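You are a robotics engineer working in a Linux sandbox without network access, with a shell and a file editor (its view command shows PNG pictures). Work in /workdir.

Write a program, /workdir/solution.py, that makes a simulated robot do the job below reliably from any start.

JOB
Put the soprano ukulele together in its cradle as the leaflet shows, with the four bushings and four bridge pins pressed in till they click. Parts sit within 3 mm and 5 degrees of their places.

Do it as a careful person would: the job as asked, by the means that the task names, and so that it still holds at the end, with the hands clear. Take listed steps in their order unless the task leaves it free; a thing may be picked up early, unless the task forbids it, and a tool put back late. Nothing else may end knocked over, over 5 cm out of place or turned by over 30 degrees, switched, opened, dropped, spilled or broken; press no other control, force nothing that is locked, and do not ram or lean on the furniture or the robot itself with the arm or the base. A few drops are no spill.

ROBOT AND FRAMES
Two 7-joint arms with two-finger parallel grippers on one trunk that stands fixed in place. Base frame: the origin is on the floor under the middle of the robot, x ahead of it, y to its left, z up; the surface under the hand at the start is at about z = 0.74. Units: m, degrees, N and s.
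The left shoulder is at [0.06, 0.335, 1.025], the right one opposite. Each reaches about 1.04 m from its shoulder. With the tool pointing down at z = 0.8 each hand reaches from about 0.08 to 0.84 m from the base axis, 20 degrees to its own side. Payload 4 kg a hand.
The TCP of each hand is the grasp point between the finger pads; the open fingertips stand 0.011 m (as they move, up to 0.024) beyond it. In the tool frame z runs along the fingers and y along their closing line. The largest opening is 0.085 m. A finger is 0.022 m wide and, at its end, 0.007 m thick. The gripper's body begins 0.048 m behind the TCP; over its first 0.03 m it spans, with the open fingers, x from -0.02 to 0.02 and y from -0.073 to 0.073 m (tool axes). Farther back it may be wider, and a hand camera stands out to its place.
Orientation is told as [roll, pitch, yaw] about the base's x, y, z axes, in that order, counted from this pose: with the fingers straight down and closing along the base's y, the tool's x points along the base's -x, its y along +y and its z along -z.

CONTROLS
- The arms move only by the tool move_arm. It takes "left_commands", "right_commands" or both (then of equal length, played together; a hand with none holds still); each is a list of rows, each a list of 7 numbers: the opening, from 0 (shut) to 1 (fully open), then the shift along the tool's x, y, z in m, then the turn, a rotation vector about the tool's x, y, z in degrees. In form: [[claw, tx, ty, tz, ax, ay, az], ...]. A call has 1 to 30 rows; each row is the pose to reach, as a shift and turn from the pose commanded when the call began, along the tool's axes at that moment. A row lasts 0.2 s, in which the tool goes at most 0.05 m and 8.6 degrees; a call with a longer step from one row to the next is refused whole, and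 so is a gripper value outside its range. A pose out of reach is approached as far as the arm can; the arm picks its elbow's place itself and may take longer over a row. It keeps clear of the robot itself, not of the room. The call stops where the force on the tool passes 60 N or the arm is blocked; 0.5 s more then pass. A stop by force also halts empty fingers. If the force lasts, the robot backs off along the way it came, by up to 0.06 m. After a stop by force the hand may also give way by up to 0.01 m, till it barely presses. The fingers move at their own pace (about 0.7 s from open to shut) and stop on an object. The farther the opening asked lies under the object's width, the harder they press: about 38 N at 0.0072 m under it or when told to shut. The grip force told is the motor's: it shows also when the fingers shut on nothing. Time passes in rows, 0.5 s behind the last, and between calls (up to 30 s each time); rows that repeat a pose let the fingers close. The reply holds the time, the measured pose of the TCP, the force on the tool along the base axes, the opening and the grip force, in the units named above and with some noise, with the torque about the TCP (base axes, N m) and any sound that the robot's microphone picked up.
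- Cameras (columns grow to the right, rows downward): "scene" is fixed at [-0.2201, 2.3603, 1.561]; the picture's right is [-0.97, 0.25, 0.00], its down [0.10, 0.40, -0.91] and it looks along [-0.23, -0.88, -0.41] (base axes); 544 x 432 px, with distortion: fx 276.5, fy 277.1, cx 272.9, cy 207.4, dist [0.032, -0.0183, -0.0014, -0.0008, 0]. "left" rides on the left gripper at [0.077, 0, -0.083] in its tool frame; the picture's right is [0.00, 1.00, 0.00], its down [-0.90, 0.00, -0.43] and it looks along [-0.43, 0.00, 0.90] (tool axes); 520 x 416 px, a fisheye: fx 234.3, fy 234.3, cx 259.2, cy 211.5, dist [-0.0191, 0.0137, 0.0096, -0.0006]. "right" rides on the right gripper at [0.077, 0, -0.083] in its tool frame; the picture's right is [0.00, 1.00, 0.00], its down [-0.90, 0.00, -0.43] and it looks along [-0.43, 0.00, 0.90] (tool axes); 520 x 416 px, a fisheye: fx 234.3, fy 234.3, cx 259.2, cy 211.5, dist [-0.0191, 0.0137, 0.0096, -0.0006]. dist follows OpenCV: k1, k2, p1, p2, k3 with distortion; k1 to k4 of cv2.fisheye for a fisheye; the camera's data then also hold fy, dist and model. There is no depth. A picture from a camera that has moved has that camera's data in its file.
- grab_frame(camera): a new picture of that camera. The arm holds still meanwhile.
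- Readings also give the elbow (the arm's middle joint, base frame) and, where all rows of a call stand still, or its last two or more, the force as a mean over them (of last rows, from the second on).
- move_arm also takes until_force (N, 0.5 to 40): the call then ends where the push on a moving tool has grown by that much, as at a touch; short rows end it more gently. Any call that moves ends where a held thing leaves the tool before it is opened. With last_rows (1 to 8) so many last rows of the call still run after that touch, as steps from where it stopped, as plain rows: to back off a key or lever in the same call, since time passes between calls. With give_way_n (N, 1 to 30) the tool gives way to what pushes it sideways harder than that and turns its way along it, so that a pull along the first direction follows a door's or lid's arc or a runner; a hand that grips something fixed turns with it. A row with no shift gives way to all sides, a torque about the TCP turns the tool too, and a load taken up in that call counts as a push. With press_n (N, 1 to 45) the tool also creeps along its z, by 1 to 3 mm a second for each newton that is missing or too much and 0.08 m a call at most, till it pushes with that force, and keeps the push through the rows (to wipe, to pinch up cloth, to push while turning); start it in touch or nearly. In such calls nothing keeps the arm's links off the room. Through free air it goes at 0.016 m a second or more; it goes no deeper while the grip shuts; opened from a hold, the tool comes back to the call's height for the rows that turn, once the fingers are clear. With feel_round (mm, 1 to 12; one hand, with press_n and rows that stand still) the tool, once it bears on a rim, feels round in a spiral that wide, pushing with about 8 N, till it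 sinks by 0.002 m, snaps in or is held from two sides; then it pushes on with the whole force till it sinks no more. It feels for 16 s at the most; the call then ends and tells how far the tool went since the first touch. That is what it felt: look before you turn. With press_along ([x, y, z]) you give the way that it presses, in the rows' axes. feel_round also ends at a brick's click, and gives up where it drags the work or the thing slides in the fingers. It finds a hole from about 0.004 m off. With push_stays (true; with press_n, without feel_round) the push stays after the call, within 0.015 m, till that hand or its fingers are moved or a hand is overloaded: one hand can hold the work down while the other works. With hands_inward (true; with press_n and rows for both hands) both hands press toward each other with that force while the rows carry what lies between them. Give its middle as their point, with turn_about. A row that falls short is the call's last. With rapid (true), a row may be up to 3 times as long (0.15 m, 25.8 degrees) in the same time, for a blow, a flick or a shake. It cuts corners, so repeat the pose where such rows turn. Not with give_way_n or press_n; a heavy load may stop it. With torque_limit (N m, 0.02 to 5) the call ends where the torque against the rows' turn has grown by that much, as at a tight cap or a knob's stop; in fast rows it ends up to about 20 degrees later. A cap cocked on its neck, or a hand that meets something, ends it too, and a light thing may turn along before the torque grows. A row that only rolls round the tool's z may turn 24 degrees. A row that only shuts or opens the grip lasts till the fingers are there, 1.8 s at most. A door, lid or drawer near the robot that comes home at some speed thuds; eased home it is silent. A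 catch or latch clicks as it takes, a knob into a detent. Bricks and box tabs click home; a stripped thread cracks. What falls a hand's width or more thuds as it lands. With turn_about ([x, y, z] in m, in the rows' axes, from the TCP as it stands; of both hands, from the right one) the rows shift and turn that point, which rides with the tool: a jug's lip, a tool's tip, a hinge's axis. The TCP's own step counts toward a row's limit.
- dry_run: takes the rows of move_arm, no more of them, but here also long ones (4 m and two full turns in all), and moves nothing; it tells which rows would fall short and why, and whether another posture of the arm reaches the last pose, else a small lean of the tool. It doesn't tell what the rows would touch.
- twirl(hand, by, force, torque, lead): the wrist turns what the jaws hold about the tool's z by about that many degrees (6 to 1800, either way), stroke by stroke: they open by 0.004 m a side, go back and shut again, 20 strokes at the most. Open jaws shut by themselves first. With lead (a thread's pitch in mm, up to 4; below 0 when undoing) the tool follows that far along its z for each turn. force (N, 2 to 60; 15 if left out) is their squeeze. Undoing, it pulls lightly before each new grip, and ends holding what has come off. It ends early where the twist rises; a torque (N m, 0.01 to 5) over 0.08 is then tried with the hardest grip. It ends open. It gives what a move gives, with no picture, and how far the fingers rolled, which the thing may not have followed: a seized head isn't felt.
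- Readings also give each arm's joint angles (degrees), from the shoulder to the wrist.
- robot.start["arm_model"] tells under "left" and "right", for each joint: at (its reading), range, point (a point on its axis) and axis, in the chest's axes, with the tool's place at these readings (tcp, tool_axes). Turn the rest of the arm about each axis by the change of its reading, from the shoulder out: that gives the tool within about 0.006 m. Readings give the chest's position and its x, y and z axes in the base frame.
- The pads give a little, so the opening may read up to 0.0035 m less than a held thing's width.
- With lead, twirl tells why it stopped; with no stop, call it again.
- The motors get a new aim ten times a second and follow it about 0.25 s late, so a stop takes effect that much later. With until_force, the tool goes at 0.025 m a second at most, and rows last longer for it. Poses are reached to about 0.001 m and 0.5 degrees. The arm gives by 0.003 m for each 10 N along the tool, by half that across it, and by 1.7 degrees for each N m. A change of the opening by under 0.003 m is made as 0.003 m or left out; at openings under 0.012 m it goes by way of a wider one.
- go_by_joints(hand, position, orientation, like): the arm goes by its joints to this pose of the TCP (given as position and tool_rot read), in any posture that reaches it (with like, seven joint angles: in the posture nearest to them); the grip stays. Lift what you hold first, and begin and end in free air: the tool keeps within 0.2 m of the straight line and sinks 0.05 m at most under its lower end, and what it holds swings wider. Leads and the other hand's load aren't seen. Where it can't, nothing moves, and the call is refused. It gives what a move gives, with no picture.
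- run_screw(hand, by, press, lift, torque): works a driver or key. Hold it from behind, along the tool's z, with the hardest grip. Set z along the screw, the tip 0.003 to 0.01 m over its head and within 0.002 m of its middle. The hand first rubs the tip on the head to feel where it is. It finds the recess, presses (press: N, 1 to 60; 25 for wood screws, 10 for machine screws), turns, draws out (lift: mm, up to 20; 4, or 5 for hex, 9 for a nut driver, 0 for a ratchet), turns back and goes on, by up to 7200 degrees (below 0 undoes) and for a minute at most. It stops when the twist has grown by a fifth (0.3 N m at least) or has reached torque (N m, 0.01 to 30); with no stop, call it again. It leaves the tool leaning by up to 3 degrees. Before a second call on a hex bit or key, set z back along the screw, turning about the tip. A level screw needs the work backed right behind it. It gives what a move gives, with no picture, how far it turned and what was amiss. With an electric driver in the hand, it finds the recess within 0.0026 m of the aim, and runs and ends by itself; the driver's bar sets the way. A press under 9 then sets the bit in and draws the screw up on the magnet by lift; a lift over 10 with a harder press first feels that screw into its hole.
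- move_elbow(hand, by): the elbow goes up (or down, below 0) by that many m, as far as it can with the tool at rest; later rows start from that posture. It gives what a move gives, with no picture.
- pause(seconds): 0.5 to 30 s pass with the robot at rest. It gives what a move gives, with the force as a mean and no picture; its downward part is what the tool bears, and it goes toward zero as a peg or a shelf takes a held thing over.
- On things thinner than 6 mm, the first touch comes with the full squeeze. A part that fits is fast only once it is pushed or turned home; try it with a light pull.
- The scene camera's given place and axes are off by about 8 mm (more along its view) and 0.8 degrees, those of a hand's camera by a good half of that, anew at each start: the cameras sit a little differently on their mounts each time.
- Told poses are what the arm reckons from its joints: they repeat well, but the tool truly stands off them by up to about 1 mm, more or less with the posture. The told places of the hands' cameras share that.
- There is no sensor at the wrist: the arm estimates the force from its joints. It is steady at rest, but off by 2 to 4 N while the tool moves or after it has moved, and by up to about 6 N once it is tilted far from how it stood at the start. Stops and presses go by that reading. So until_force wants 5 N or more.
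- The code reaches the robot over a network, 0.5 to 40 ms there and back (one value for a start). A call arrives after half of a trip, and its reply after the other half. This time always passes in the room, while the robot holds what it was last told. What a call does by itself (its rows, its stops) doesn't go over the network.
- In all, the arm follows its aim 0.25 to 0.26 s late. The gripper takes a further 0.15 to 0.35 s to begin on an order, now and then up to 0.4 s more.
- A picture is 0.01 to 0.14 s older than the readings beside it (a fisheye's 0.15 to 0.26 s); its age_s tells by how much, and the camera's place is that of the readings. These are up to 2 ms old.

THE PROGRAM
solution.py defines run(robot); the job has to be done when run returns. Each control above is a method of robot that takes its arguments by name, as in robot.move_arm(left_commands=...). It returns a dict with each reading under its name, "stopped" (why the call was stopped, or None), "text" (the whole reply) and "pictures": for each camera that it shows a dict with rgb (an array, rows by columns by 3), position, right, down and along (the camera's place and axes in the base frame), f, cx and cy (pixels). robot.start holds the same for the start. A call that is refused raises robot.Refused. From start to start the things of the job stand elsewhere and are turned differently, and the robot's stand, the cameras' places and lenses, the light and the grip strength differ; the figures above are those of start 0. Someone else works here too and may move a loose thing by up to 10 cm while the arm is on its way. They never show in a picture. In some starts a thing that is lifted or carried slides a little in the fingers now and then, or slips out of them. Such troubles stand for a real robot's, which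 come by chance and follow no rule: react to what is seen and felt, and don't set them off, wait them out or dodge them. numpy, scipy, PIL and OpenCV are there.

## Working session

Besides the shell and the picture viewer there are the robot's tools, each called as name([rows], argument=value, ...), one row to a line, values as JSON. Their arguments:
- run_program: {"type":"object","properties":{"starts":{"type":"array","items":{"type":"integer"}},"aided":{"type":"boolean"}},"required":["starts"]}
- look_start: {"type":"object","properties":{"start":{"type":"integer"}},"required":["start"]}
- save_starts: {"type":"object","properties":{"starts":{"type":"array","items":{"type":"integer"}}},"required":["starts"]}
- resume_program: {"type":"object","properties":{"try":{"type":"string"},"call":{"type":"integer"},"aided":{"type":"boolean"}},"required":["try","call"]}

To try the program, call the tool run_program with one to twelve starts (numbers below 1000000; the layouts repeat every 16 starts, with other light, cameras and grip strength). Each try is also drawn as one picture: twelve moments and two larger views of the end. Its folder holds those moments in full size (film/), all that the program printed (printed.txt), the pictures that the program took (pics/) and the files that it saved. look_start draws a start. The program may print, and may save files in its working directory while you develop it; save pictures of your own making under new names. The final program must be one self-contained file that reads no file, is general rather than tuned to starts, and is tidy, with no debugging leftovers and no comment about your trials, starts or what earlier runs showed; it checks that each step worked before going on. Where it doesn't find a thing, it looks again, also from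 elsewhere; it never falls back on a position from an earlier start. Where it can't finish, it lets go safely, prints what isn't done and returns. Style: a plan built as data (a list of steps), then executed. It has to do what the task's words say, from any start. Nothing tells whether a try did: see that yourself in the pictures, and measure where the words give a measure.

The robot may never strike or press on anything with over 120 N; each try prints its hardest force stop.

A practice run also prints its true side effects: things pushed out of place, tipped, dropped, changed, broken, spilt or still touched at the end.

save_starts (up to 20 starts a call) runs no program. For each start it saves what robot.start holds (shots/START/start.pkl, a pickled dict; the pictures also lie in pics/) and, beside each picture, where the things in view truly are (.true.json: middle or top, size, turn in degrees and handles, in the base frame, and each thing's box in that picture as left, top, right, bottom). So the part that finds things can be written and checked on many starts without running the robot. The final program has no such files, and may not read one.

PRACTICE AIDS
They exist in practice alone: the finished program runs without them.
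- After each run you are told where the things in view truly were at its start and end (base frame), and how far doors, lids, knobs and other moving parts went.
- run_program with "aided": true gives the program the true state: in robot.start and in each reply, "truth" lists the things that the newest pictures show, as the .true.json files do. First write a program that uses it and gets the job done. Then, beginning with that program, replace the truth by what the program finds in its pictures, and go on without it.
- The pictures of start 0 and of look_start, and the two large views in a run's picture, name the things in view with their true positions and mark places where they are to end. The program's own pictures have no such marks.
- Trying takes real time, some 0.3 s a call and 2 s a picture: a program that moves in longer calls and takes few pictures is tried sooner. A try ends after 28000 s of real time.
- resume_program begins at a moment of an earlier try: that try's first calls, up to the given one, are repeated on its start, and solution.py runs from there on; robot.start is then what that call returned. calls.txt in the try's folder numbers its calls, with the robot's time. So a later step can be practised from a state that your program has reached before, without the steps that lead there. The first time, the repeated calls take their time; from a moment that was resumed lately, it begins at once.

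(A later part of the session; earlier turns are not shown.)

```bash
cd /workdir; cat src/20_vision.py; cat dev/dig.py dev/ed.py
```

```text
# ---------------------------------------------------------------- pictures and edge fitting

# Mixes of red, green and blue in which one material stands out from its surroundings.
GREY = (0.33, 0.34, 0.33)
RED = (1.0, 0.0, 0.0)
GREEN = (0.0, 1.0, 0.0)
BONE = (0.0, 0.0, 1.0)
WOOD = (0.85, -1.0, 0.0)
ROSEWOOD = (1.7, -2.2, 0.0)
BRASS = (-0.15, 1.0, -1.0)

# Kinds of edge: the mix rises or falls outward, or is a thin bright or dark line.
RISE, FALL, BRIGHT_LINE, DARK_LINE = 1, -1, 2, -2

Edges = namedtuple("Edges", "points along outward mix kind")


@dataclass(eq=False)
class Solid:
    """A convex solid, and the kind of edge that it makes against its background, if it makes any."""
    corners: np.ndarray
    mix: tuple = None
    kind: int = FALL


def fingertip(gap):
    """How far the fingertips stand beyond the TCP at an opening."""
    return np.sqrt(57.5 ** 2 - (gap / 2 - 5.5) ** 2) - 33.15


def hand_blocks(gap):
    """Boxes, in the tool's frame, round the parts of the hand that its camera sees: (low, high)."""
    tip, half = fingertip(gap), gap / 2
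    blocks = [((-22, -78, -200), (22, 78, -54))]
    for near, inner, outer, back in ((10, half + 0.3, half + 9, 0), (9, half + 8, half + 15, 5),
                                     (14, half, 78, 44), (20, min(half, 28), 78, 56)):
        blocks += [((-12, inner, -200), (near, outer, tip - back)), ((-12, -outer, -200), (near, -inner, tip - back))]
    return np.array(blocks)


class View:
    """A picture from a hand's fisheye camera, with the place it was taken from."""

    def __init__(self, picture, hand):
        self.hand, self.gap = hand, hand.gap
        self.rgb = np.asarray(picture["rgb"], np.float32)
        axes = np.array([picture["right"], picture["down"], picture["along"]], float).T
        self.told = pose(np.array(picture["position"]) * 1000, Rotation.from_matrix(axes).as_matrix())
        self.focal = np.array([picture["f"], picture.get("fy", picture["f"])])
        self.centre = np.array([picture["cx"], picture["cy"]])
        self.bend = np.r_[np.array(picture["dist"])[3::-1], 1]
        self.mixes = {}
        self.hidden = np.zeros(self.rgb.shape[:2], np.uint8)

    @property
    def tool(self):
        return self.told @ inv(self.hand.told_mount)

    @property
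    def camera(self):
        return self.tool @ self.hand.mount

    def lens(self, points):
        """Pixels of points given in the camera's frame."""
        radius = norm(points[..., :2]) + 1e-9
        angle = np.arctan2(radius, points[..., 2])
        bent = angle * np.polyval(self.bend, angle ** 2)
        return points[..., :2] * (bent / radius)[..., None] * self.focal + self.centre

    def pixels(self, points):
        return self.lens(apply(inv(self.camera), points))

    def rays(self, px):
        """The directions, in the room, in which some pixels look."""
        flat = (np.asarray(px, float) - self.centre) / self.focal
        angle = bent = norm(flat)[..., None]
        for _ in range(6):
            angle = bent / np.polyval(self.bend, angle ** 2)
        return np.concatenate([unit(flat) * np.sin(angle), np.cos(angle)], -1) @ self.camera[:3, :3].T

    def sees(self, points, rim=6):
        """Which points, in the camera's frame, lie in the picture and not behind the hand."""
        px = self.lens(points)
        height, width = self.rgb.shape[:2]
        seen = (points[..., 2] > 0) & (norm(px - self.centre) < width / 2 - rim)
        seen &= (px[..., 1] > rim) & (px[..., 1] < height - rim)
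        slopes = 1 / np.float32(np.moveaxis(points @ self.hand.mount[:3, :3].T + 1e-9, -1, 0))
        for block in np.float32(hand_blocks(self.gap) - self.hand.mount[:3, 3]):
            spans = [(low * slope, high * slope) for low, high, slope in zip(*block, slopes)]
            enter = reduce(np.maximum, (np.minimum(*span) for span in spans))
            leave = reduce(np.minimum, (np.maximum(*span) for span in spans))
            seen &= (enter > leave) | (enter > 1)
        cells = np.clip(np.rint(px), 0, (width - 1, height - 1)).astype(int)
        return seen & (self.hidden[cells[..., 1], cells[..., 0]] == 0)

    def behind(self, solids):
        """The same picture, less what some convex solids hide; each is given by its corners."""
        view = copy.copy(self)
        view.hidden = self.hidden.copy()
        for corners in solids:
            ring = silhouette(corners, perspective(corners, self.camera[:3, 3]))
            border = np.linspace(ring, np.roll(ring, -1, 0), 8, axis=1).reshape(-1, 3)
            outline = [np.int32(self.pixels(border) * 16)]
            cv2.fillPoly(view.hidden, outline, 1, shift=4)
            cv2.polylines(view.hidden, outline, True, 1, 2, shift=4)
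        return view

    def riding(self):
        """The same picture, with the tool's frame for the room."""
        view = copy.copy(self)
        view.told = self.hand.told_mount
        return view

    def sample(self, mix, px):
        if mix not in self.mixes:
            mixed = (self.rgb * self.hand.balance) @ np.array(mix)
            self.mixes[mix] = cv2.GaussianBlur(mixed, (0, 0), 0.6)
        return ndimage.map_coordinates(self.mixes[mix], [px[..., 1], px[..., 0]], order=1, mode="nearest")

    def colours(self, points):
        """The colours at a grid of points of the room, and which of them are in sight."""
        local = apply(inv(self.camera), points)
        px = self.lens(local).astype(np.float32)
        colours = cv2.remap(self.rgb, px[..., 0], px[..., 1], cv2.INTER_LINEAR)
        return colours * self.hand.balance, self.sees(local)


@dataclass
class Shape:
    """What a thing looks like: convex solids give its outline, marks lie on its upper side."""
    solids: list = field(default_factory=list)
    marks: list = field(default_factory=list)
    spacing: float = 2.0

    @cached_property
    def corners(self):
        return np.vstack([solid.corners for solid in self.solids] or [mark.points for mark in self.marks])

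    @cached_property
    def middle(self):
        return (self.corners.min(0) + self.corners.max(0)) / 2

    @cached_property
    def bulk(self):
        """A grid of points that fills the boxes round its solids."""
        grids = [np.meshgrid(*(np.linspace(low, high, int((high - low) / 6) + 2)
                               for low, high in zip(solid.corners.min(0), solid.corners.max(0))))
                 for solid in self.solids]
        return np.vstack([np.stack(grid, -1).reshape(-1, 3) for grid in grids])

    def solids_at(self, place):
        return [apply(place, solid.corners) for solid in self.solids]

    def edges(self, eye):
        """The edges that show from a point given in the shape's frame."""
        return (self.marks if eye[2] > 0 else []) + self.outline(eye)

    def outline(self, eye):
        if not any(solid.mix for solid in self.solids):
            return []
        flat = perspective(self.corners, eye)
        rings = [silhouette(solid.corners, flat) for solid in self.solids]
        outlines, found = [flat(ring) for ring in rings], []
        for solid, ring in zip(self.solids, rings):
            if solid.mix is None:
                continue
            sides = np.roll(ring, -1, 0) - ring
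            ends = np.cumsum(norm(sides))
            spots = np.arange(self.spacing / 2, ends[-1], self.spacing)
            side = np.searchsorted(ends, spots)
            along = unit(sides[side])
            points = ring[side] + sides[side] - along * (ends[side] - spots)[:, None]
            outward = unit(np.cross(along, points - eye))
            outward *= np.sign(((points - solid.corners.mean(0)) * outward).sum(1))[:, None]
            free = angle_sine(along, points - eye) > 0.35
            beside = flat(points + 0.6 * outward)
            for other, outline in zip(rings, outlines):
                if other is not ring and (outline.max(0) > beside.min(0)).all() and (outline.min(0) < beside.max(0)).all():
                    free &= ~inside_convex(outline, beside)
            found.append(Edges(points[free], along[free], outward[free], solid.mix, solid.kind))
        return merged(found)


def perspective(corners, eye):
    """A function that flattens points as an eye sees them when it looks toward some corners."""
    ahead = unit(unit(corners - eye).mean(0))
    across = np.linalg.svd(ahead[None])[2][1:]
    return lambda points: (points - eye) @ across.T / np.maximum((points - eye) @ ahead, 1)[:, None]


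def silhouette(corners, flat):
    return corners[cv2.convexHull(np.float32(flat(corners) * 1000), returnPoints=False)[:, 0]]


def merged(marks):
    """The same edges, those of one mix and kind joined."""
    kinds = dict.fromkeys((m.mix, m.kind) for m in marks)
    return [Edges(*(np.vstack([m[k] for m in marks if (m.mix, m.kind) == key]) for k in range(3)), *key)
            for key in kinds]


def angle_sine(a, b):
    return norm(np.cross(unit(a), unit(b)))


def hull(points):
    """The outline of some points, seen from above."""
    return cv2.convexHull(np.float32(points[:, :2]).copy())[:, 0].astype(float)


def inside_convex(ring, points):
    sides, to = np.roll(ring, -1, 0) - ring, points[..., None, :] - ring
    turns = sides[:, 0] * to[..., 1] - sides[:, 1] * to[..., 0]
    return (turns > 0).all(-1) | (turns < 0).all(-1)


def match_edges(view, shape, place, reach):
    """Pairs the visible edge points of a shape with the picture's edges within reach (pixels).

    place is the shape's pose in the camera's frame. Returns the points, the pixels found for
    them, the directions searched and weights, which are zero where there is no edge.
    """
    found = [(np.zeros((0, 3)), np.zeros((0, 2)), np.zeros((0, 2)), np.zeros(0))]
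    steps = np.arange(-reach - 2, reach + 2.01, 0.5)
    for edges in shape.edges(inv(place)[:3, 3]):
        seen = view.sees(apply(place, edges.points + 0.8 * edges.outward))
        if not seen.any():
            continue
        points = edges.points[seen]
        px, further, outside = (view.lens(apply(place, points + 0.1 * d))
                                for d in (0, edges.along[seen], edges.outward[seen]))
        tangent = unit(further - px)
        normal = tangent[:, ::-1] * (-1, 1)
        normal *= np.sign((normal * (outside - px)).sum(1))[:, None]
        line = px[:, None] + steps[:, None] * normal[:, None]
        profile = np.mean([view.sample(edges.mix, line + k * tangent[:, None]) for k in (-1, 0, 1)], 0)
        if abs(edges.kind) == 1:
            answer = (profile[:, 5:-1] - profile[:, 1:-5]) * edges.kind / 2
        else:
            answer = (2 * profile[:, 3:-3] - profile[:, 6:] - profile[:, :-6]) * edges.kind / 4
        before, middle, after = answer[:, :-2], answer[:, 1:-1], answer[:, 2:]
        merit = np.where((middle >= before) & (middle > after), middle, 0)
        merit = merit * np.exp(-0.5 * (steps[4:-4] / (0.8 * reach)) ** 2)
        best = np.arange(len(points)), merit.argmax(1)
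        a, b, c = before[best], middle[best], after[best]
        offset = steps[4:-4][best[1]] + 0.25 * np.clip((a - c) / np.minimum(a - 2 * b + c, -1e-6), -2, 2)
        weight = np.where(merit[best] > 1.2, np.minimum(b / 6, 1), 0)
        found.append((points, px + offset[:, None] * normal, normal, weight))
    return [np.concatenate(column) for column in zip(*found)]


def refine(sights, spread, reaches):
    """Finds the parameters, near zero, that lay shapes onto the edges in their pictures.

    sights are (view, shape, place), place giving the shape's pose in the camera's frame for some
    parameters; spread says how far each parameter is expected from zero. Returns the parameters
    and, for each sight, how many edge points were in view and how many of them fit.
    """
    spread = np.maximum(np.array(spread, float), 1e-4)
    x, loose = np.zeros(len(spread)), np.flatnonzero(spread > 1e-3)

    def misfits(x):
        return [((view.lens(apply(place(x), points)) - px) * normal).sum(1)
                for (view, _, place), (points, px, normal, _) in zip(sights, matches)]

    for reach in reaches:
        matches = [match_edges(view, shape, place(x), reach) for view, shape, place in sights]
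        strength = np.concatenate([m[3] for m in matches])
        misfit = np.concatenate(misfits(x))
        slopes = np.zeros((len(misfit), len(x)))
        for k in loose:
            slopes[:, k] = (np.concatenate(misfits(x + 0.01 * np.eye(len(x))[k])) - misfit) / 0.01
        step = np.zeros(len(x))
        for width in (0.8, 0.5, 0.3, 0.25, 0.25):
            weight = 3 * strength / (1 + ((misfit + slopes @ step) / (width * reach)) ** 2) ** 2
            step = -np.linalg.solve(slopes.T @ (weight[:, None] * slopes) + np.diag(spread ** -2),
                                    slopes.T @ (weight * misfit) + x / spread ** 2)
        x = x + step
    return x, [(len(r), float((m[3] * (abs(r) < 0.8)).sum())) for r, m in zip(misfits(x), matches)]


Fit = namedtuple("Fit", "pose score scores")
NEAR, WIDE = (3, 2, 2), (8, 6, 4, 3, 2, 2)


def fit(views, shape, guess, spread, reaches=WIDE, axes=None):
    """The pose of a shape near a guess, and the share of its edges that the pictures confirm.

    spread holds the doubt in the guess: shifts along some axes, then turns about them. Unless
    given, these are the room's axes through the shape's middle.
    """
    if axes is None:
        axes = pose(apply(guess, shape.middle))
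    local = inv(axes) @ guess
    sights = [(view, shape, lambda x, eye=inv(view.camera) @ axes: eye @ nudge(x) @ local) for view in views]
    x, counts = refine(sights, spread, reaches)
    seen, fitting = np.array(counts).T
    return Fit(axes @ nudge(x) @ local, fitting.sum() / max(seen.sum(), 16), fitting / np.maximum(seen, 16))


def best_fit(views, shape, guess, starts, *settings):
    """The best of the fits that begin at some shifts from a guess."""
    fits = [fit(views, shape, guess @ start, *settings) for start in starts]
    best = max(fits, key=lambda found: found.score)
    return fits[0] if fits[0].score > best.score - 0.02 else fit(views, shape, best.pose, *settings)
"""dig.py RUN STEP [N]: compact story of a step"""
import sys,re,glob
for f in sorted(glob.glob('runs/%s*/notes.txt'%sys.argv[1])):
    steps=[int(s) for s in sys.argv[2].split(',')]; N=int(sys.argv[3]) if len(sys.argv)>3 else 14; step=-1; out=[]
    for l in open(f):
        g=re.search(r'==== step (\d+)',l)
        if g: step=int(g.group(1))
        if step not in steps: continue
        n,t,r=l[:4].strip(),l[5:11],re.sub(r'\s+',' ',l[12:]).strip().replace('[ ','[').replace('. ',' ').replace('.]',']')
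        if r.startswith(('SEARCH','STOCK','BELIEF')):
            r=re.sub(r' views.*','',r).replace('SEARCH','S').replace('BELIEF','B').replace("'",'')
            if r.count('): (')>2 and '[]' not in r:
                import numpy as np
                b=np.array([float(x) for x in re.search(r'\[(-?\d+) (-?\d+) (-?\d+)\]',r).groups()]); T=eval(r[r.index('{'):r.index('}')+1]); k=min(T,key=lambda k:np.linalg.norm(k-b))
                r=r[:r.index('{')]+str((k,T[k]))+r[r.index('}')+1:]
            if r.startswith('B') and out and out[-1].startswith('B') and r[:25]==out[-1][:25]: continue
            out.append(r[:150])
        elif r.startswith('PRINT'): out.append('! '+r.split(':',1)[-1][:40])
        elif r.startswith(('grip','drag ')): out.append(n+' '+re.sub(r'(\.\d)\d',r'\1',r))
        elif r.startswith('> stopped') and 'touch' not in r and 'push' not in r: out.append(r[:70])
        elif r.startswith(('RECOV','====')): out.append(r[:22])
    print('##',f.split('/')[1],len(out)); print('\n'.join('  '+o for o in out[:N]))
def sub(path, old, new):
    s=open(path).read(); assert s.count(old)==1, (path, old[:60], s.count(old)); open(path,'w').write(s.replace(old,new))
def between(path, a, b, new):
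    s=open(path).read(); i=s.index(a); j=s.index(b,i) if b else len(s); open(path,'w').write(s[:i]+new+s[j:])
```

```bash
cd /workdir; python3 dev/dig.py 048 16,17,18,19 40; python3 dev/dig.py 041_start13 16,17,18,19 30; diff <(sed -n '/^def rough_grips/,/^def drags/p' /tmp/src_043/60_work.py) <(sed -n '/^def rough_grips/,/^def drags/p' src/60_work.py); cat dev/t_room.py | head -60
```

```text
## 048_start13 62
  ==== step 16 fit pin 1
  B pin [29 307 -65] yaw 153 sure 0.57 truth ((31, 307, -64), (267, 83)) #0
  463 grip 6.8 -0.1 True [36.6 321.3 -41.7 0.0 0.0 -117.3]
  ==== step 17 fit pin 2
  B pin [-121 171 -65] yaw -29 sure 0.42 truth ((-121, 168, -64), (218, 83)) #14
  519 grip 6.8 -0.5 True [-128.5 156.8 -41.7 -0 0.0 60.5]
  > stopped in row 5 (left hand): the held thing left the tool; the comm
  !  it slipped out of the fingers.
  S [pin [29 211 -51] yaw -178 sure 0.71] truth ((29, 210, -51), (92, 90)) #17
  B pin [-74 236 -52] yaw 84 sure 0.69 truth ((-75, 235, -51), (-30, 83)) #18
  543 grip 0.0 3.3 False [-87.0 232.6 -28.8 -0 -0 -141.1]
  !  the fingers closed on nothing.
  S [pin [-72 233 -51] yaw 77 sure 0.58] truth ((-73, 232, -51), (-12, 84)) #20
  B pin [-72 297 -65] yaw -97 sure 0.49 truth ((-72, 296, -64), (174, 90)) #21
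  561 grip 0.0 -0.0 False [-80.4 309.0 -41.8 0 -0 98.3 ]
  !  the fingers closed on nothing.
  S [pin [-71 294 -65] yaw -88 sure 0.31] truth ((-71, 293, -64), (175, 83)) #23
  B pin [29 211 -52] yaw -177 sure 0.70 truth ((29, 210, -51), (92, 90)) #26
  586 grip 6.8 0.3 False [28.9 210.7 -28.8 -0 -0 -87.5]
  B pin [110 178 -52] yaw -177 sure 0.64 truth ((109, 178, -51), (93, 90)) #27
  602 grip 7.2 0.2 True [108.8 194.1 -28.8 -0.0 -0.0 -87.4]
  ==== step 18 fit pin 3
  B pin [-72 233 -52] yaw 76 sure 0.65 truth ((-72, 232, -51), (-12, 84)) #41
  660 grip 0.0 0.2 False [-65.8 220.4 -28.7 -0 -0 -88.9]
  !  the fingers closed on nothing.
  S [pin [-75 234 -51] yaw 95 sure 0.53] truth ((-76, 233, -51), (6, 84)) #43
  B pin [-76 234 -44] yaw 95 sure 0.59 truth ((-76, 233, -51), (6, 84)) #44
  678 grip 0.0 -0.0 True [-60.6 235.0 -19.7 -0.0 -0 -175.5]
  !  the fingers closed on nothing.
  S [pin [-76 234 -51] yaw 96 sure 0.45] truth ((-76, 233, -51), (6, 84)) #46
  B pin [-75 234 -52] yaw 95 sure 0.57 truth ((-76, 233, -51), (6, 84)) #47
  696 grip 2.9 1.5 False [-88.5 229.3 -28.9 0 -0 34.7 ]
  > stopped in row 3 (left hand): the held thing left the tool; the comm
  !  it slipped out of the fingers.
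  S [pin [-74 232 -51] yaw 116 sure 0.67] truth ((-74, 231, -51), (28, 84)) #49
  B pin [-73 232 -52] yaw 117 sure 0.65 truth ((-74, 231, -51), (28, 84)) #50
  715 grip 3.6 -0.6 False [-85.3 224.4 -28.8 -0 -0 -138.4]
  B pin [-150 229 -65] yaw 130 sure 0.60 truth ((-149, 228, -64), (41, 90)) #51
  731 grip 7.2 0.2 True [-137.7 239.3 -41.8 -0.0 -0.0 -139.8]
  ==== step 19 fit pin 4
## 041_start13 16
  ==== step 16 fit pin 1
  B pin [29 307 -65] yaw 152 sure 0.63 truth ((31, 307, -64), (267, 83)) #74
  462 grip 7.2 -0.0
  ==== step 17 fit pin 2
  B pin [-121 170 -65] yaw -29 sure 0.56 truth ((-121, 168, -64), (218, 83)) #80
  502 grip 6.8 0.5
  ==== step 18 fit pin 3
  B pin [-75 236 -52] yaw 84 sure 0.63 truth ((-75, 235, -51), (-30, 83)) #86
  543 grip 10.4 8.5
  B pin [-156 238 -65] yaw 97 sure 0.67 truth ((-155, 236, -64), (210, 83)) #87
  559 grip 7.2 0.1
  ==== step 19 fit pin 4
  B pin [-73 297 -65] yaw -97 sure 0.64 truth ((-72, 296, -64), (174, 90)) #93
  600 grip 24.8 -0.0
  B pin [-70 323 -65] yaw -96 sure 0.65 truth ((-70, 322, -64), (174, 90)) #94
  617 grip 6.8 -1.0
1c1
< def rough_grips(hand, part):
---
> def rough_grips(part):
3,19c3,14
<     kind, grips = part.kind, []
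<     if kind.long:
<         return [Grip(reachable_grip(hand, kind, part.pose @ shift(y=y)), kind.width, kind.width + play, part.pose, False)
<                 for y in (-60, 60, -75, 75, -90, 90) for play in (12, 8)]
<     yaws = sorted(range(0, 360, 90 if kind.period else 15), key=lambda yaw: min(yaw % 90, -yaw % 90))
<     for (pitch, reaches), yaw in product(((0, (0, -5, 5, -8, 8)), (30, (0,)), (-25, (0,)), (48, (0,)),
<                                           (0, (-9.5, 9.5)), (65, (0,))), yaws):
<         frame = part.pose @ turn(X, -kind.tip) @ turn(Z, yaw)
<         corners = apply(inv(frame) @ part.pose, kind.shape.corners)
<         low, high = corners.min(0), corners.max(0)
<         width, depth = min(high[1] - low[1], 85), max(low[2] + 1.5, -12) if pitch else kind.grip[2]
<         for x in reaches:
<             tool = (above(frame, x, (low[1] + high[1]) / 2, depth) @ turn(Y, pitch)
<                     @ shift(9 * np.sign(pitch), 0, -fingertip(width)))
<             if width < 75 and hand.arm.stretch(tool) < 716:
<                 grips.append(Grip(tool, width, width + 6, part.pose, False))
<     return grips
---
>     grips = []
>     for pitch, (skew, frame, bulk) in product(PITCHES, round_about(part, 90 if part.kind.period else 15)):
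>         end = max(bulk[:, 0].max() + (-4 if pitch else 6), 1)
>         for x in np.linspace(-end, end, 3 + 2 * int(end / 10) + 4 * (pitch == 0)):
>             near = bulk[abs(bulk[:, 0] - x) < 11]
>             if len(near) and np.ptp(near[:, 1]) < (14 if part.kind is PINS else 75):
>                 low, high = near.min(0), near.max(0)
>                 width, depth = high[1] - low[1], max(low[2] + (1.5 if pitch else 0.5), high[2] - 12)
>                 tool = pitched(frame, (x, (low[1] + high[1]) / 2, depth), pitch, width)
>                 looseness = abs(pitch) / 40 + skew / 45 + 1.6 * (x / end) ** 2
>                 grips.append((looseness, Grip(tool, width, width + 6, part.pose)))
>     return [grip for _, grip in sorted(grips, key=lambda item: item[0])]
22,485c17
< def squared(kind, held):
<     """A part's pose in the tool's frame once the pads have centred it and squared it up; a broad one keeps its list."""
<     tip = shift(z=fingertip(kind.width))
<     upright = upright_grip(kind, np.eye(4)) @ tip
<     kept = (1, 0, 1, kind.width > 20, 1, 0)
<     return tip @ inv(upright @ nudge(as_six(inv(upright) @ inv(held) @ tip) * kept))
< 
< 
< def slid(hand):
<     """How much deeper than usual a held pin sits between the fingers."""
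<     return hand.held[0, 3] - PINS.grip[1] if hand.load.kind is PINS else 0
< 
< 
< def recognise(part, views):
<     """Decides from some close pictures which way up and which way round a part lies."""
<     def merit(seen, form):
<         if form.telltale:
<             return seen.score + fit(views, form.telltale, seen.pose, [0] * 6, (2,)).score - 0.3
<         return seen.score + form.odds
< 
<     fits = [(fit(views, form.shape, part.pose @ turn(Z, spin), [1, 1, 0.4, 0.3, 0.3, 3], (3, 2, 2)), form)
<             for form in part.kind.forms for spin in ((0, 180) if form.period == 360 else (0,))
<             if abs(form.shape.middle[2] - part.kind.shape.middle[2]) < 0.1]
<     note("recognise", [(part.kind.forms.index(form), round(seen.score, 2), round(merit(seen, form), 2)) for seen, form in fits])
<     seen, part.kind = max(fits, key=lambda item: merit(*item))
<     part.pose = seen.pose
< 
< 
< def misfit(part, seat):
<     """How far a part is from a pose: across and up in millimetres, and in degrees."""
<     off = inv(seat) @ part.pose
<     way = apply(off, part.kind.shape.middle) - part.kind.shape.middle
<     period = part.kind.period
<     spin = (roll_of(off) + period / 2) % period - period / 2 if period else 0
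<     return norm(way[:2]), way[2], np.hypot(angle_between(off[:3, 2], Z), spin)
< 
< 
< class Work(Bench):
<     """The assembly, one part at a time."""
< 
<     def __init__(self, robot):
<         super().__init__(robot)
<         self.body = None
<         self.done = []                  # the joints that have their parts
<         self.failed = []                # poses of the tool at which a grip came to nothing
< 
<     def base_of(self, joint):
<         if self.body is None:
<             self.body = Part(BODIES, self.board, fitted=True)
<         return next(part for part in [self.body] + self.parts if part.kind is joint.base)
< 
<     def seat_of(self, joint):
<         return self.base_of(joint).pose @ joint.seat
< 
<     def choose_grip(self, hand, part):
<         """The handiest grip for which there is room; if it can be helped, one that keeps the part in sight."""
<         relief = self.relief(without=part)
<         grips = [grip for grip in proper_grips(hand, part) + rough_grips(hand, part) if relief.leaves_room(grip.tool, grip.opening)]
<         if not grips:
<             raise Doubtful("there is no room for the fingers beside it")
<         return min(grips, key=lambda grip: (
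<             sum(np.less(gap_between(grip.tool, tool), (6, 25)).all() for tool in self.failed), not grip.proper,
<             not relief.in_sight((grip.tool @ hand.mount)[:3, 3], part.middle)))
< 
<     def awkwardness(self, hand, part):
<         try:
<             return 0 if self.choose_grip(hand, part).proper else 1
<         except Trouble:
<             return 2
< 
<     def examine(self, hand, part):
<         """Looks at a loose part from straight above and from just short of taking it; returns the grip for it."""
<         kind, views = part.kind, []
<         for back, up in [(60, 35)] if kind is PINS else [(60, 35), (0, 16)]:
<             grip = self.choose_grip(hand, part)
<             spot = hand.in_reach(shift(z=up) @ grip.tool @ shift(x=-back), 719)
<             while not self.relief().leaves_room(shift(z=-6) @ spot, grip.opening):
<                 spot = hand.in_reach(shift(z=4) @ spot, 719)
<             if back:
<                 hand.travel(spot, self.height(CLEAR), grip.opening)
<             else:
<                 self.go(hand, spot, grip.opening)
<             views += witnesses([hand.look()], part.middle, self.relief(without=part))
<             if views:
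<                 if kind is PINS:
<                     self.notice_pins(views[0], part.middle)
<                 spread = [3, 3, kind.height_doubt if len(views) > 1 else 0.4, 0.3, 0.3, 5]
<                 seen = best_fit(views, kind.shape, part.pose, kind.slides, spread)
<                 note("examine", kind.name, seen, part.pose)
<                 if seen.scores[0] < 0.8 * kind.least or seen.scores[-1] < 0.5 * kind.least:
<                     raise Doubtful("it is not where it was seen")
<                 part.pose = seen.pose
<         if part.sureness < 1 and views and len(kind.forms) > 1:
<             recognise(part, views)
<         return self.choose_grip(hand, part)
< 
<     def feel_floor(self, hand, grip):
<         """Lowers the open fingers onto what a thin part lies on; returns the grip for that height."""
<         growth = fingertip(grip.width) - fingertip(grip.opening)
<         rise = shift(z=hand.feel(shift(z=-2 - growth) @ grip.tool) - 1.3)
<         if rise[2, 3] > 3.5:
<             raise Lost("something is in the way of the fingers")
<         note("floor", rise[2, 3], hand.force)
<         hand.move(rise @ grip.tool)
<         return grip._replace(tool=rise @ grip.tool, part=rise @ grip.part)
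< 
<     def take(self, hand, part, grip):
<         """Grips a part and lifts it off."""
<         kind = part.kind
<         self.failed.append(grip.tool)
<         self.go(hand, hand.in_reach(shift(z=14) @ grip.tool, 719), grip.opening)
<         if kind.thin:
<             grip = self.feel_floor(hand, grip)
<         elif hand.lower(grip.tool, 8, pace=4) > 2:
<             raise Lost("something is in the way of the fingers")
<         hand.fingers(0)
<         note("grip", hand.gap, hand.tool[2, 3] - grip.tool[2, 3])
<         hand.least_gap = 0.45 * kind.width if grip.proper else 1.3
<         if hand.gap < hand.least_gap:
<             raise Lost("the fingers closed on nothing")
<         if grip.proper and abs(hand.gap - kind.width) > 0.3 + kind.width / 4:
<             raise Doubtful("what the fingers closed on is not as wide as it")
<         self.failed.pop()
<         part.pose, held = grip.part, inv(hand.tool) @ grip.part
<         hand.load, hand.held = part, squared(kind, held) if grip.proper else held
<         hand.rise(12, pace=4, until_force=12)
<         if hand.reply["stopped"]:
<             hand.move(grip.tool)
<             hand.fingers(grip.opening)
<             raise Lost("it does not come away")
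< 
<     def glide(self, hand, target):
<         """Goes to over a pose of the tool, keeping low over all that is on the way."""
<         relief, points = self.relief(without=hand.load), hand_underside(max(hand.gap, hand.opening))
<         if hand.load:
<             points = np.vstack([points, apply(hand.held, hand.load.kind.shape.bulk)])
<         path = [hand.aim] + hand.way_to(target, pace=25)
<         needs = [max(T[2, 3], T[2, 3] + 10 - min(relief.gap(apply(V, points)) for V in np.linspace(T, U, 4)))
<                  if relief.covers(T[:3, 3]) else max(T[2, 3], self.height(CLEAR))
<                  for T, U in zip(path, path[1:] + path[-1:])]
<         rows = np.arange(len(path))
<         heights = (needs - 25 * np.maximum(abs(rows - rows[:, None] + 0.5) - 1.5, 0)).max(1)
<         path = [hand.in_reach(at_height(T, height), 719) for T, height in zip(path, heights)]
<         hand.follow(hand.way_to(path[0]) + path[1:])
< 
<     def go(self, hand, target, opening=0):
<         """Takes a hand and its load to a pose of the tool; a long part is turned only once it is there."""
<         hand.opening = opening
<         if hand.load and hand.load.kind.long and gap_between(hand.tool, target)[1] > 30:
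<             self.glide(hand, pose(target[:3, 3], hand.tool[:3, :3]))
<         if norm((target - hand.aim)[:2, 3]) > 3 or gap_between(hand.aim, target)[1] > 3:
<             self.glide(hand, target)
<         hand.travel(target, hand.aim[2, 3])
< 
<     def lay_aside(self, hand, keep_clear=()):
<         """Lays the held part on the nearest free stretch of the workboard or the table."""
<         part, here = hand.load, hand.tool
<         relief = Relief(self.board, [p for p in self.parts if p is not part] + list(keep_clear))
<         corners = apply(here @ hand.held, part.kind.shape.corners) - here[:3, 3]
<         patch = Plot(np.eye(4), *zip(corners.min(0)[:2] - 30, corners.max(0)[:2] + 30), 3).points
<         spots = Plot(self.board, (-230, 130), (-420, 400), 10).points.reshape(-1, 3)
<         for spot in spots[np.argsort(norm(spots - here[:3, 3]))]:
<             floor = relief.under(patch + spot)
<             target = at_height(pose(spot, here[:3, :3]), floor.max() - corners[:, 2].min())
<             if np.ptp(floor) < 1 and floor.max() < self.height(BOARD + 1) and relief.leaves_room(shift(z=2) @ target, 85):
<                 break
<         self.go(hand, shift(z=10) @ target)
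<         hand.lower(shift(z=-3) @ target, 6, pace=2)
<         part.pose = hand.tool @ hand.held
<         hand.fingers(hand.gap + 10)
<         hand.rise(25)
< 
<     def turn_over(self, hand):
<         """Sets the held part down on top of the instrument, a quarter turn nearer to upright."""
<         part, stage = hand.load, apply(self.board, STAGES[hand.side][:3])
<         tool = above(self.board, 0, 0, 0, STAGES[hand.side][3]) @ turn(Y, 82)
<         corners = apply(tool @ hand.held, part.kind.shape.corners)
<         tool = pose(stage - np.r_[corners.mean(0)[:2], corners[:, 2].min()]) @ tool
< truncated lines 273-321 >
...art just over its place, and measures both until the pictures ask for no more change."""
<         kind, views = joint.kind, []
<         if kind is PINS:
<             lookouts = [self.tool_at(hand, joint, joint.entry + 10) @ shift(0, y, z) for y, z in ((30, -82), (-30, -76))]
<         else:
<             lookouts = [self.tool_at(hand, joint, joint.entry + 22) @ (shift(y=45) if kind.long else shift(x=-60))]
<         if hand.tool[2, 2] < -0.7:
<             self.go(hand, self.upright(lookouts[0]) if kind is PINS else lookouts[0])
<         for lookout in lookouts:
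<             if max(gap_between(hand.aim, lookout)) > 3:
<                 hand.move(lookout, settle=3)
<             views.append(hand.look())
<         self.measure_hold(hand, taken, views)
<         if kind is PINS and (not -3 < slid(hand) < 1.6 or self.tool_at(hand, joint, 0)[2, 2] > 0.1):
<             raise Trouble("it has slid in the fingers")
<         hand.move(self.tool_at(hand, joint, joint.entry + 16))
<         for _ in range(3):
<             hand.poise(self.tool_at(hand, joint, joint.entry + (9 if kind is PINS else 6)), pace=4, until_force=8)
<             entry, latest = self.tool_at(hand, joint, joint.entry), hand.look()
<             if kind is not PINS:        # a pin's point does not show against the bridge
<                 self.measure_hold(hand, taken, [latest])
<             if not self.measure_base(joint, [view.behind(kind.shape.solids_at(view.tool @ hand.held))
<                                              for view in views + [latest]]):
<                 raise Trouble(f"the {joint.base.name} is not where it was")
<             if max(gap_between(entry, self.tool_at(hand, joint, joint.entry))) < 2.5:
<                 return
< 
<     def insert(self, hand, joint):
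<         """Lines the held part up with its place, tries lightly here and there till it goes in, and lets it go."""
<         taken, hand.clicked = hand.held, False
<         for offsets in joint.kind.tries:
<             self.line_up(hand, joint, taken)
<             release, rim = joint.release + slid(hand), 0
<             for x, y, spin in offsets:
<                 seated = self.seat_of(joint) @ shift(x, y) @ turn(Z, spin) @ inv(hand.held)
<                 hand.poise(shift(z=joint.entry + 2) @ seated, pace=4)
<                 note("poised", as_six(inv(shift(z=joint.entry + 2) @ seated) @ hand.tool), hand.elbow)
<                 high = hand.lower(shift(z=release) @ seated, 6) + release
<                 note("lowered", x, y, spin, high, hand.force, as_six(inv(seated) @ hand.tool))
<                 if joint.clicks and release + 1.2 < high < joint.entry - 2:
<                     high = hand.lower(at_height(hand.tool, seated[2, 3] + release), 9) + release
<                     note("again", high, hand.force, as_six(inv(seated) @ hand.tool))
<                 rim = max(rim, min(high, joint.entry + 1))
<                 if high < max(joint.guided, rim - joint.drop):
<                     if joint.kind is PINS:      # the fingers have to open above its neighbour
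<                         hand.move(at_height(hand.tool, seated[2, 3] + release + 3.3), pace=4)
<                         note("raised", hand.tool[2, 3] - seated[2, 3])
<                     joint.part, hand.load.pose = hand.load, hand.tool @ hand.held
<                     hand.fingers(joint.kind.width + 7)
<                     hand.rise(22)
<                     return
<                 hand.move(at_height(hand.aim, seated[2, 3] + joint.entry + 3), pace=4, settle=0, until_force=8)
<         raise Trouble("it does not go in")
< 
<     def upright(self, tool):
<         """A pose that is pitched over, pitched back till the tool points down, a little higher."""
<         return shift(z=25) @ pose(tool[:3, 3]) @ turn(Z, heading(tool[:3, 1]) - 90) @ DOWN
< 
<     def over_seat(self, joint, z):
<         """The tool pointing down at a height over the spot at which a part is pressed."""
<         frame = self.base_of(joint).pose @ pose(joint.seat[:3, 3])
<         return above(frame, 0, joint.push_at, z, joint.kind.grip[3])
< 
<     def touch(self, hand, joint):
<         """Sets the fingertips on a part, close astride a tuner's post; returns their pose were it home."""
<         opening = 6 if joint.kind is BUSHINGS else 0
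<         home = self.over_seat(joint, (3.7 if joint.kind is PINS else 0) + fingertip(opening))
<         home = hand.leaning(home, Z * fingertip(opening), 712)
<         hand.travel(shift(z=20) @ home, hand.tool[2, 3], 2 * opening)
<         if opening:
<             hand.lower(shift(z=3.5) @ home, 6, pace=4)
<             hand.fingers(opening)
<             note("astride", hand.tool[2, 3] - home[2, 3], hand.gap, hand.force, hand.reply[hand.side + "_grip_force"])
<         hand.lower(shift(z=-4.5) @ home, 6, pace=2)
<         note("touch", hand.tool[2, 3] - home[2, 3], hand.gap, hand.force)
<         if hand.tool[2, 3] < home[2, 3] - 2.3:
<             raise Lost("it is not in its place")
<         return home
< 
<     def press(self, hand, home, forces):
<         """Presses on what the fingers touch, ever harder until it clicks; tells whether it did."""
<         for force in forces:
<             high = hand.lower(shift(z=-20) @ home, force, pace=1) - 20
<             note("pushed", force, high, hand.gap, hand.force, hand.reply[hand.side + "_grip_force"], hand.clicked)
<             hand.move(hand.tool)
<             if hand.clicked:
<                 break
<         if hand.opening:
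<             hand.fingers(20)
<         hand.rise(22)
<         return hand.clicked
< 
<     def look_at_place(self, hand, joint):
<         """Two pictures of a part's place, from which its base is measured anew."""
<         views = []
<         for back in (0, 60):
<             spot = hand.in_reach(self.over_seat(joint, 45) @ shift(x=-back), 712)
<             hand.travel(spot, spot[2, 3], 70)
<             views.append(hand.look())
<         self.measure_base(joint, [view.behind(joint.kind.shape.solids_at(joint.part.pose)) for view in views],
<                           joint.kind is not PINS)
<         return views
< 
<     def inspect(self, joint, views):
<         """Finds a part at its place in some pictures; returns its misfit."""
<         kind, seat, views = joint.kind, self.seat_of(joint), self.bare(joint.part, views)
<         seen = fit(views, kind.shape, seat, [1.5, 1.5, 3, 2, 2, 2])
<         note("inspect", kind.name, seen, seat)
<         if any(fit([view], kind.shape, seen.pose, [0.5, 0.5, 0, 0, 0, 0], NEAR).score < 0.5 * kind.least for view in views):
<             raise Lost("it does not show in its place")
<         joint.part.pose = seen.pose
<         return misfit(joint.part, seat)
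< 
<     def settle_in(self, hand, joint):
<         """Checks a part that was let go in its place, and presses it down if it stands proud."""
<         for force in (14, 25, None):
<             across, up, angle = self.inspect(joint, self.look_at_place(hand, joint))
<             note("misfit", across, up, angle)
<             if across < 2 and abs(up) < (1.5 if force == 14 else 2.7) and angle < 3:
<                 return
<             if force is None or across > 3.5 or angle > 15:
<                 raise Trouble("it does not sit in its place")
<             self.press(hand, self.touch(hand, joint), [force])
< 
<     def click_in(self, hand, joint):
<         """Presses a part that was let go in its place until it clicks."""
<         if joint.kind is PINS:
<             hand.move(self.upright(hand.tool))
<         for _ in range(3):
<             self.look_at_place(hand, joint)
<             if self.press(hand, self.touch(hand, joint), (26, 33, 40)):
<                 return
<         raise Stuck("it does not click")
< 
<     def fetch(self, hand, part):
<         """Takes a part so that it can be fitted; if need be, it is first moved to a free place and set upright."""
<         for _ in range(5):
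<             grip = self.examine(hand, part)
<             self.take(hand, part, grip)
<             if not grip.proper:
<                 self.lay_aside(hand)
<             elif part.kind.righted:
<                 self.turn_over(hand)
<             else:
<                 return
<         raise Trouble("it cannot be got at")
< 
<     def let_go(self, hand):
<         """Leaves a hand empty, pointing down and clear of the work."""
<         if not hand.load:
<             hand.fingers(hand.gap + 6)
<         hand.rise(25)
<         if hand.tool[2, 2] > -0.7:
<             hand.move(self.upright(hand.tool))
<         if hand.load:
<             self.lay_aside(hand)
< 
<     def recover(self, hand, part, trouble):
<         """Empties the hand after a mishap with a part, and looks for the part if it is gone."""
<         if isinstance(trouble, Stuck):
<             raise trouble
<         print(f"The {part.kind.name}: {trouble}.")
<         note("TROUBLE", as_six(inv(self.board) @ hand.tool))
<         point = hand.tool[:3, 3]
<         try:
<             self.let_go(hand)
<         except Lost as slip:
<             return self.recover(hand, part, slip)
<         if isinstance(trouble, Doubtful):
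<             self.doubts.append(part)
<             point = part.middle
<         if isinstance(trouble, Lost):
<             self.parts.remove(part)
<             self.search_near(part.kind, point)
< 
<     def assemble(self, joint):
<         """Fits a part, starting anew whenever something goes wrong."""
<         for _ in range(10):
<             self.locate(joint.kind)
<             hand = self.take_hand(joint.kind.side)
<             part = min(self.loose(joint.kind),
<                        key=lambda part: (part is not joint.part, part.sureness < 0.25, self.awkwardness(hand, part)))
<             try:
<                 self.fetch(hand, part)
<                 self.insert(hand, joint)
<                 (self.click_in if joint.clicks else self.settle_in)(hand, joint)
<             except Trouble as trouble:
<                 self.recover(hand, part, trouble)
<             else:
<                 part.pose, part.fitted = self.seat_of(joint), True
<                 self.done.append(joint)
<                 return
<         raise Trouble("it went wrong every time")
< 
<     def make_way(self, joint):
<         """Moves the pins that could not be got at once the part of a joint is in its place."""
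<         fitted = Part(joint.kind, self.seat_of(joint))
<         for _ in range(6):
<             pins = [pin for pin in self.loose(PINS) if (abs(apply(inv(fitted.pose), pin.middle)[:2] + (0, 145)) < (60, 155)).all()]
<             if not pins:
<                 return
<             hand = self.take_hand(PINS.side)
<             try:
<                 self.take(hand, pins[0], self.examine(hand, pins[0]))
<                 self.lay_aside(hand, [fitted])
<             except Trouble as trouble:
<                 self.recover(hand, pins[0], trouble)
< 
<     def sits(self, joint, views):
<         """Whether some pictures show a part within the bounds of its place."""
<         try:
<             across, up, angle = self.inspect(joint, views)
<         except Lost:
<             return False
<         note("misfit", across, up, angle)
<         return np.hypot(across, up) < 3 and angle < 5
< 
<     def check(self, *joints):
<         """Looks whether some parts that lie close together still sit in their places, and mends what it can."""
<         hand = self.take_hand(joints[0].kind.side)
<         hand.rise(30)
<         views = self.look_at_place(hand, joints[0])
<         for joint in [joint for joint in joints if not self.sits(joint, views)]:
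<             try:
<                 self.settle_in(hand, joint)
<             except Trouble as trouble:
<                 if joint.kind not in (NUTS, SADDLES):
<                     raise Stuck(f"{joint.name} has left its place") from None
<                 self.done.remove(joint)
<                 joint.part.fitted = False
<                 self.recover(hand, joint.part, trouble)
<                 self.assemble(joint)
< 
<     def stand_clear(self):
<         """Empties both hands and takes them away from the work."""
<         for hand in self.hands.values() if self.board is not None else ():
<             self.let_go(hand)
<             self.park(hand)
---
> def drags(part, relief):
"""t_room.py RUN kind step N [hug]: which grips parts get at random places"""
import sys,time; sys.path.insert(0,'dev')
from devtools import *
from multiprocessing import Pool
cv2.setNumThreads(0); m=load(); m.note=lambda *a:None
def state(run,n):
    d=pickle.load(open(glob.glob('runs/%s*/state_%02d.pkl'%(run,n))[0],'rb')); K={k.name:k for k in m.KINDS}
    w=m.Work.__new__(m.Work); w.board=d['board']; w.failed=[]; w.parts=[m.Part(K[n],T,f) for n,T,f in d['parts'] if n in K]; w.hands={}
    for k,hd in d['hands'].items():
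        h=m.Hand.__new__(m.Hand); h.__dict__.update(hd); h.arm=m.Arm.__new__(m.Arm); h.arm.__dict__.update(hd['arm']); w.hands[k]=h
    return w
def trial(a):
    seed,name,hug=a; rng=np.random.default_rng(seed); w=W; kind=[k for k in m.KINDS if k.name==name][0]
    while True:
        form=kind.forms[rng.integers(len(kind.forms))]
        x,y=rng.uniform(-130,200),(rng.uniform(60,330) if kind.side=='left' else rng.uniform(-480,-200))
        if kind.long: y=rng.uniform(-150,100)
        T=w.board@m.shift(x,y)@m.turn(m.Z,rng.uniform(-20,20) if kind.long else rng.uniform(0,360))@form.lying(form.lyings[0])
        pts=m.apply(T,form.shape.bulk); u=R.under(pts)
        if np.ptp(u)<0.1 and (u[0]-w.board[2,3]<-50 or abs(u[0]-w.board[2,3])<0.1):
            if not hug or max(R.under(pts+hug*d).max() for d in np.c_[m.disc(1),np.zeros(24)])>u[0]+5: break
    p=m.Part(form,m.shift(z=u[0]-w.board[2,3])@T); t0=time.time()
    try: g=w.choose_grip(w.hands[kind.side],p); r=0 if g.proper else 1 if g.way is None else 2
    except m.Trouble: r=3
    return x,y,m.heading(p.pose[:,0]),r,time.time()-t0,m.hull(m.apply(m.inv(w.board)@p.pose,form.shape.corners))
if __name__=='__main__':
    run,N,hug=sys.argv[1],int(sys.argv[3]),float(sys.argv[4]); ims=[]
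    for ns in sys.argv[2].split(','):
        name,step=ns.split(':'); W=state(run,int(step)); W.parts=[p for p in W.parts if p.fitted or p.kind.name!=name]; R=W.relief()
        with Pool(2) as P: r=P.map_async(trial,[(s,name,hug) for s in range(N)],1).get(500)
        print(name,np.bincount([q[3] for q in r],minlength=4),'time',np.percentile([q[4] for q in r],[50,90,100]),flush=True)
        im=cv2.cvtColor(np.uint8(np.clip((R.heights+70)*2.5,0,255)),cv2.COLOR_GRAY2RGB)
        for q in r: cv2.polylines(im,[np.int32((q[5]-R.CORNER)/R.CELL)],True,[(0,200,0),(255,220,0),(0,150,255),(255,0,0)][q[3]],2)
        y0,y1=(800,1570) if name in('fretboard','neck') else (1280,2050) if r[0][1]>0 else (230,1000)
        ims.append(cv2.resize(im[y0:y1,330:1100],(520,520),interpolation=cv2.INTER_AREA))
    mont(ims,3,'v/a.png')
```

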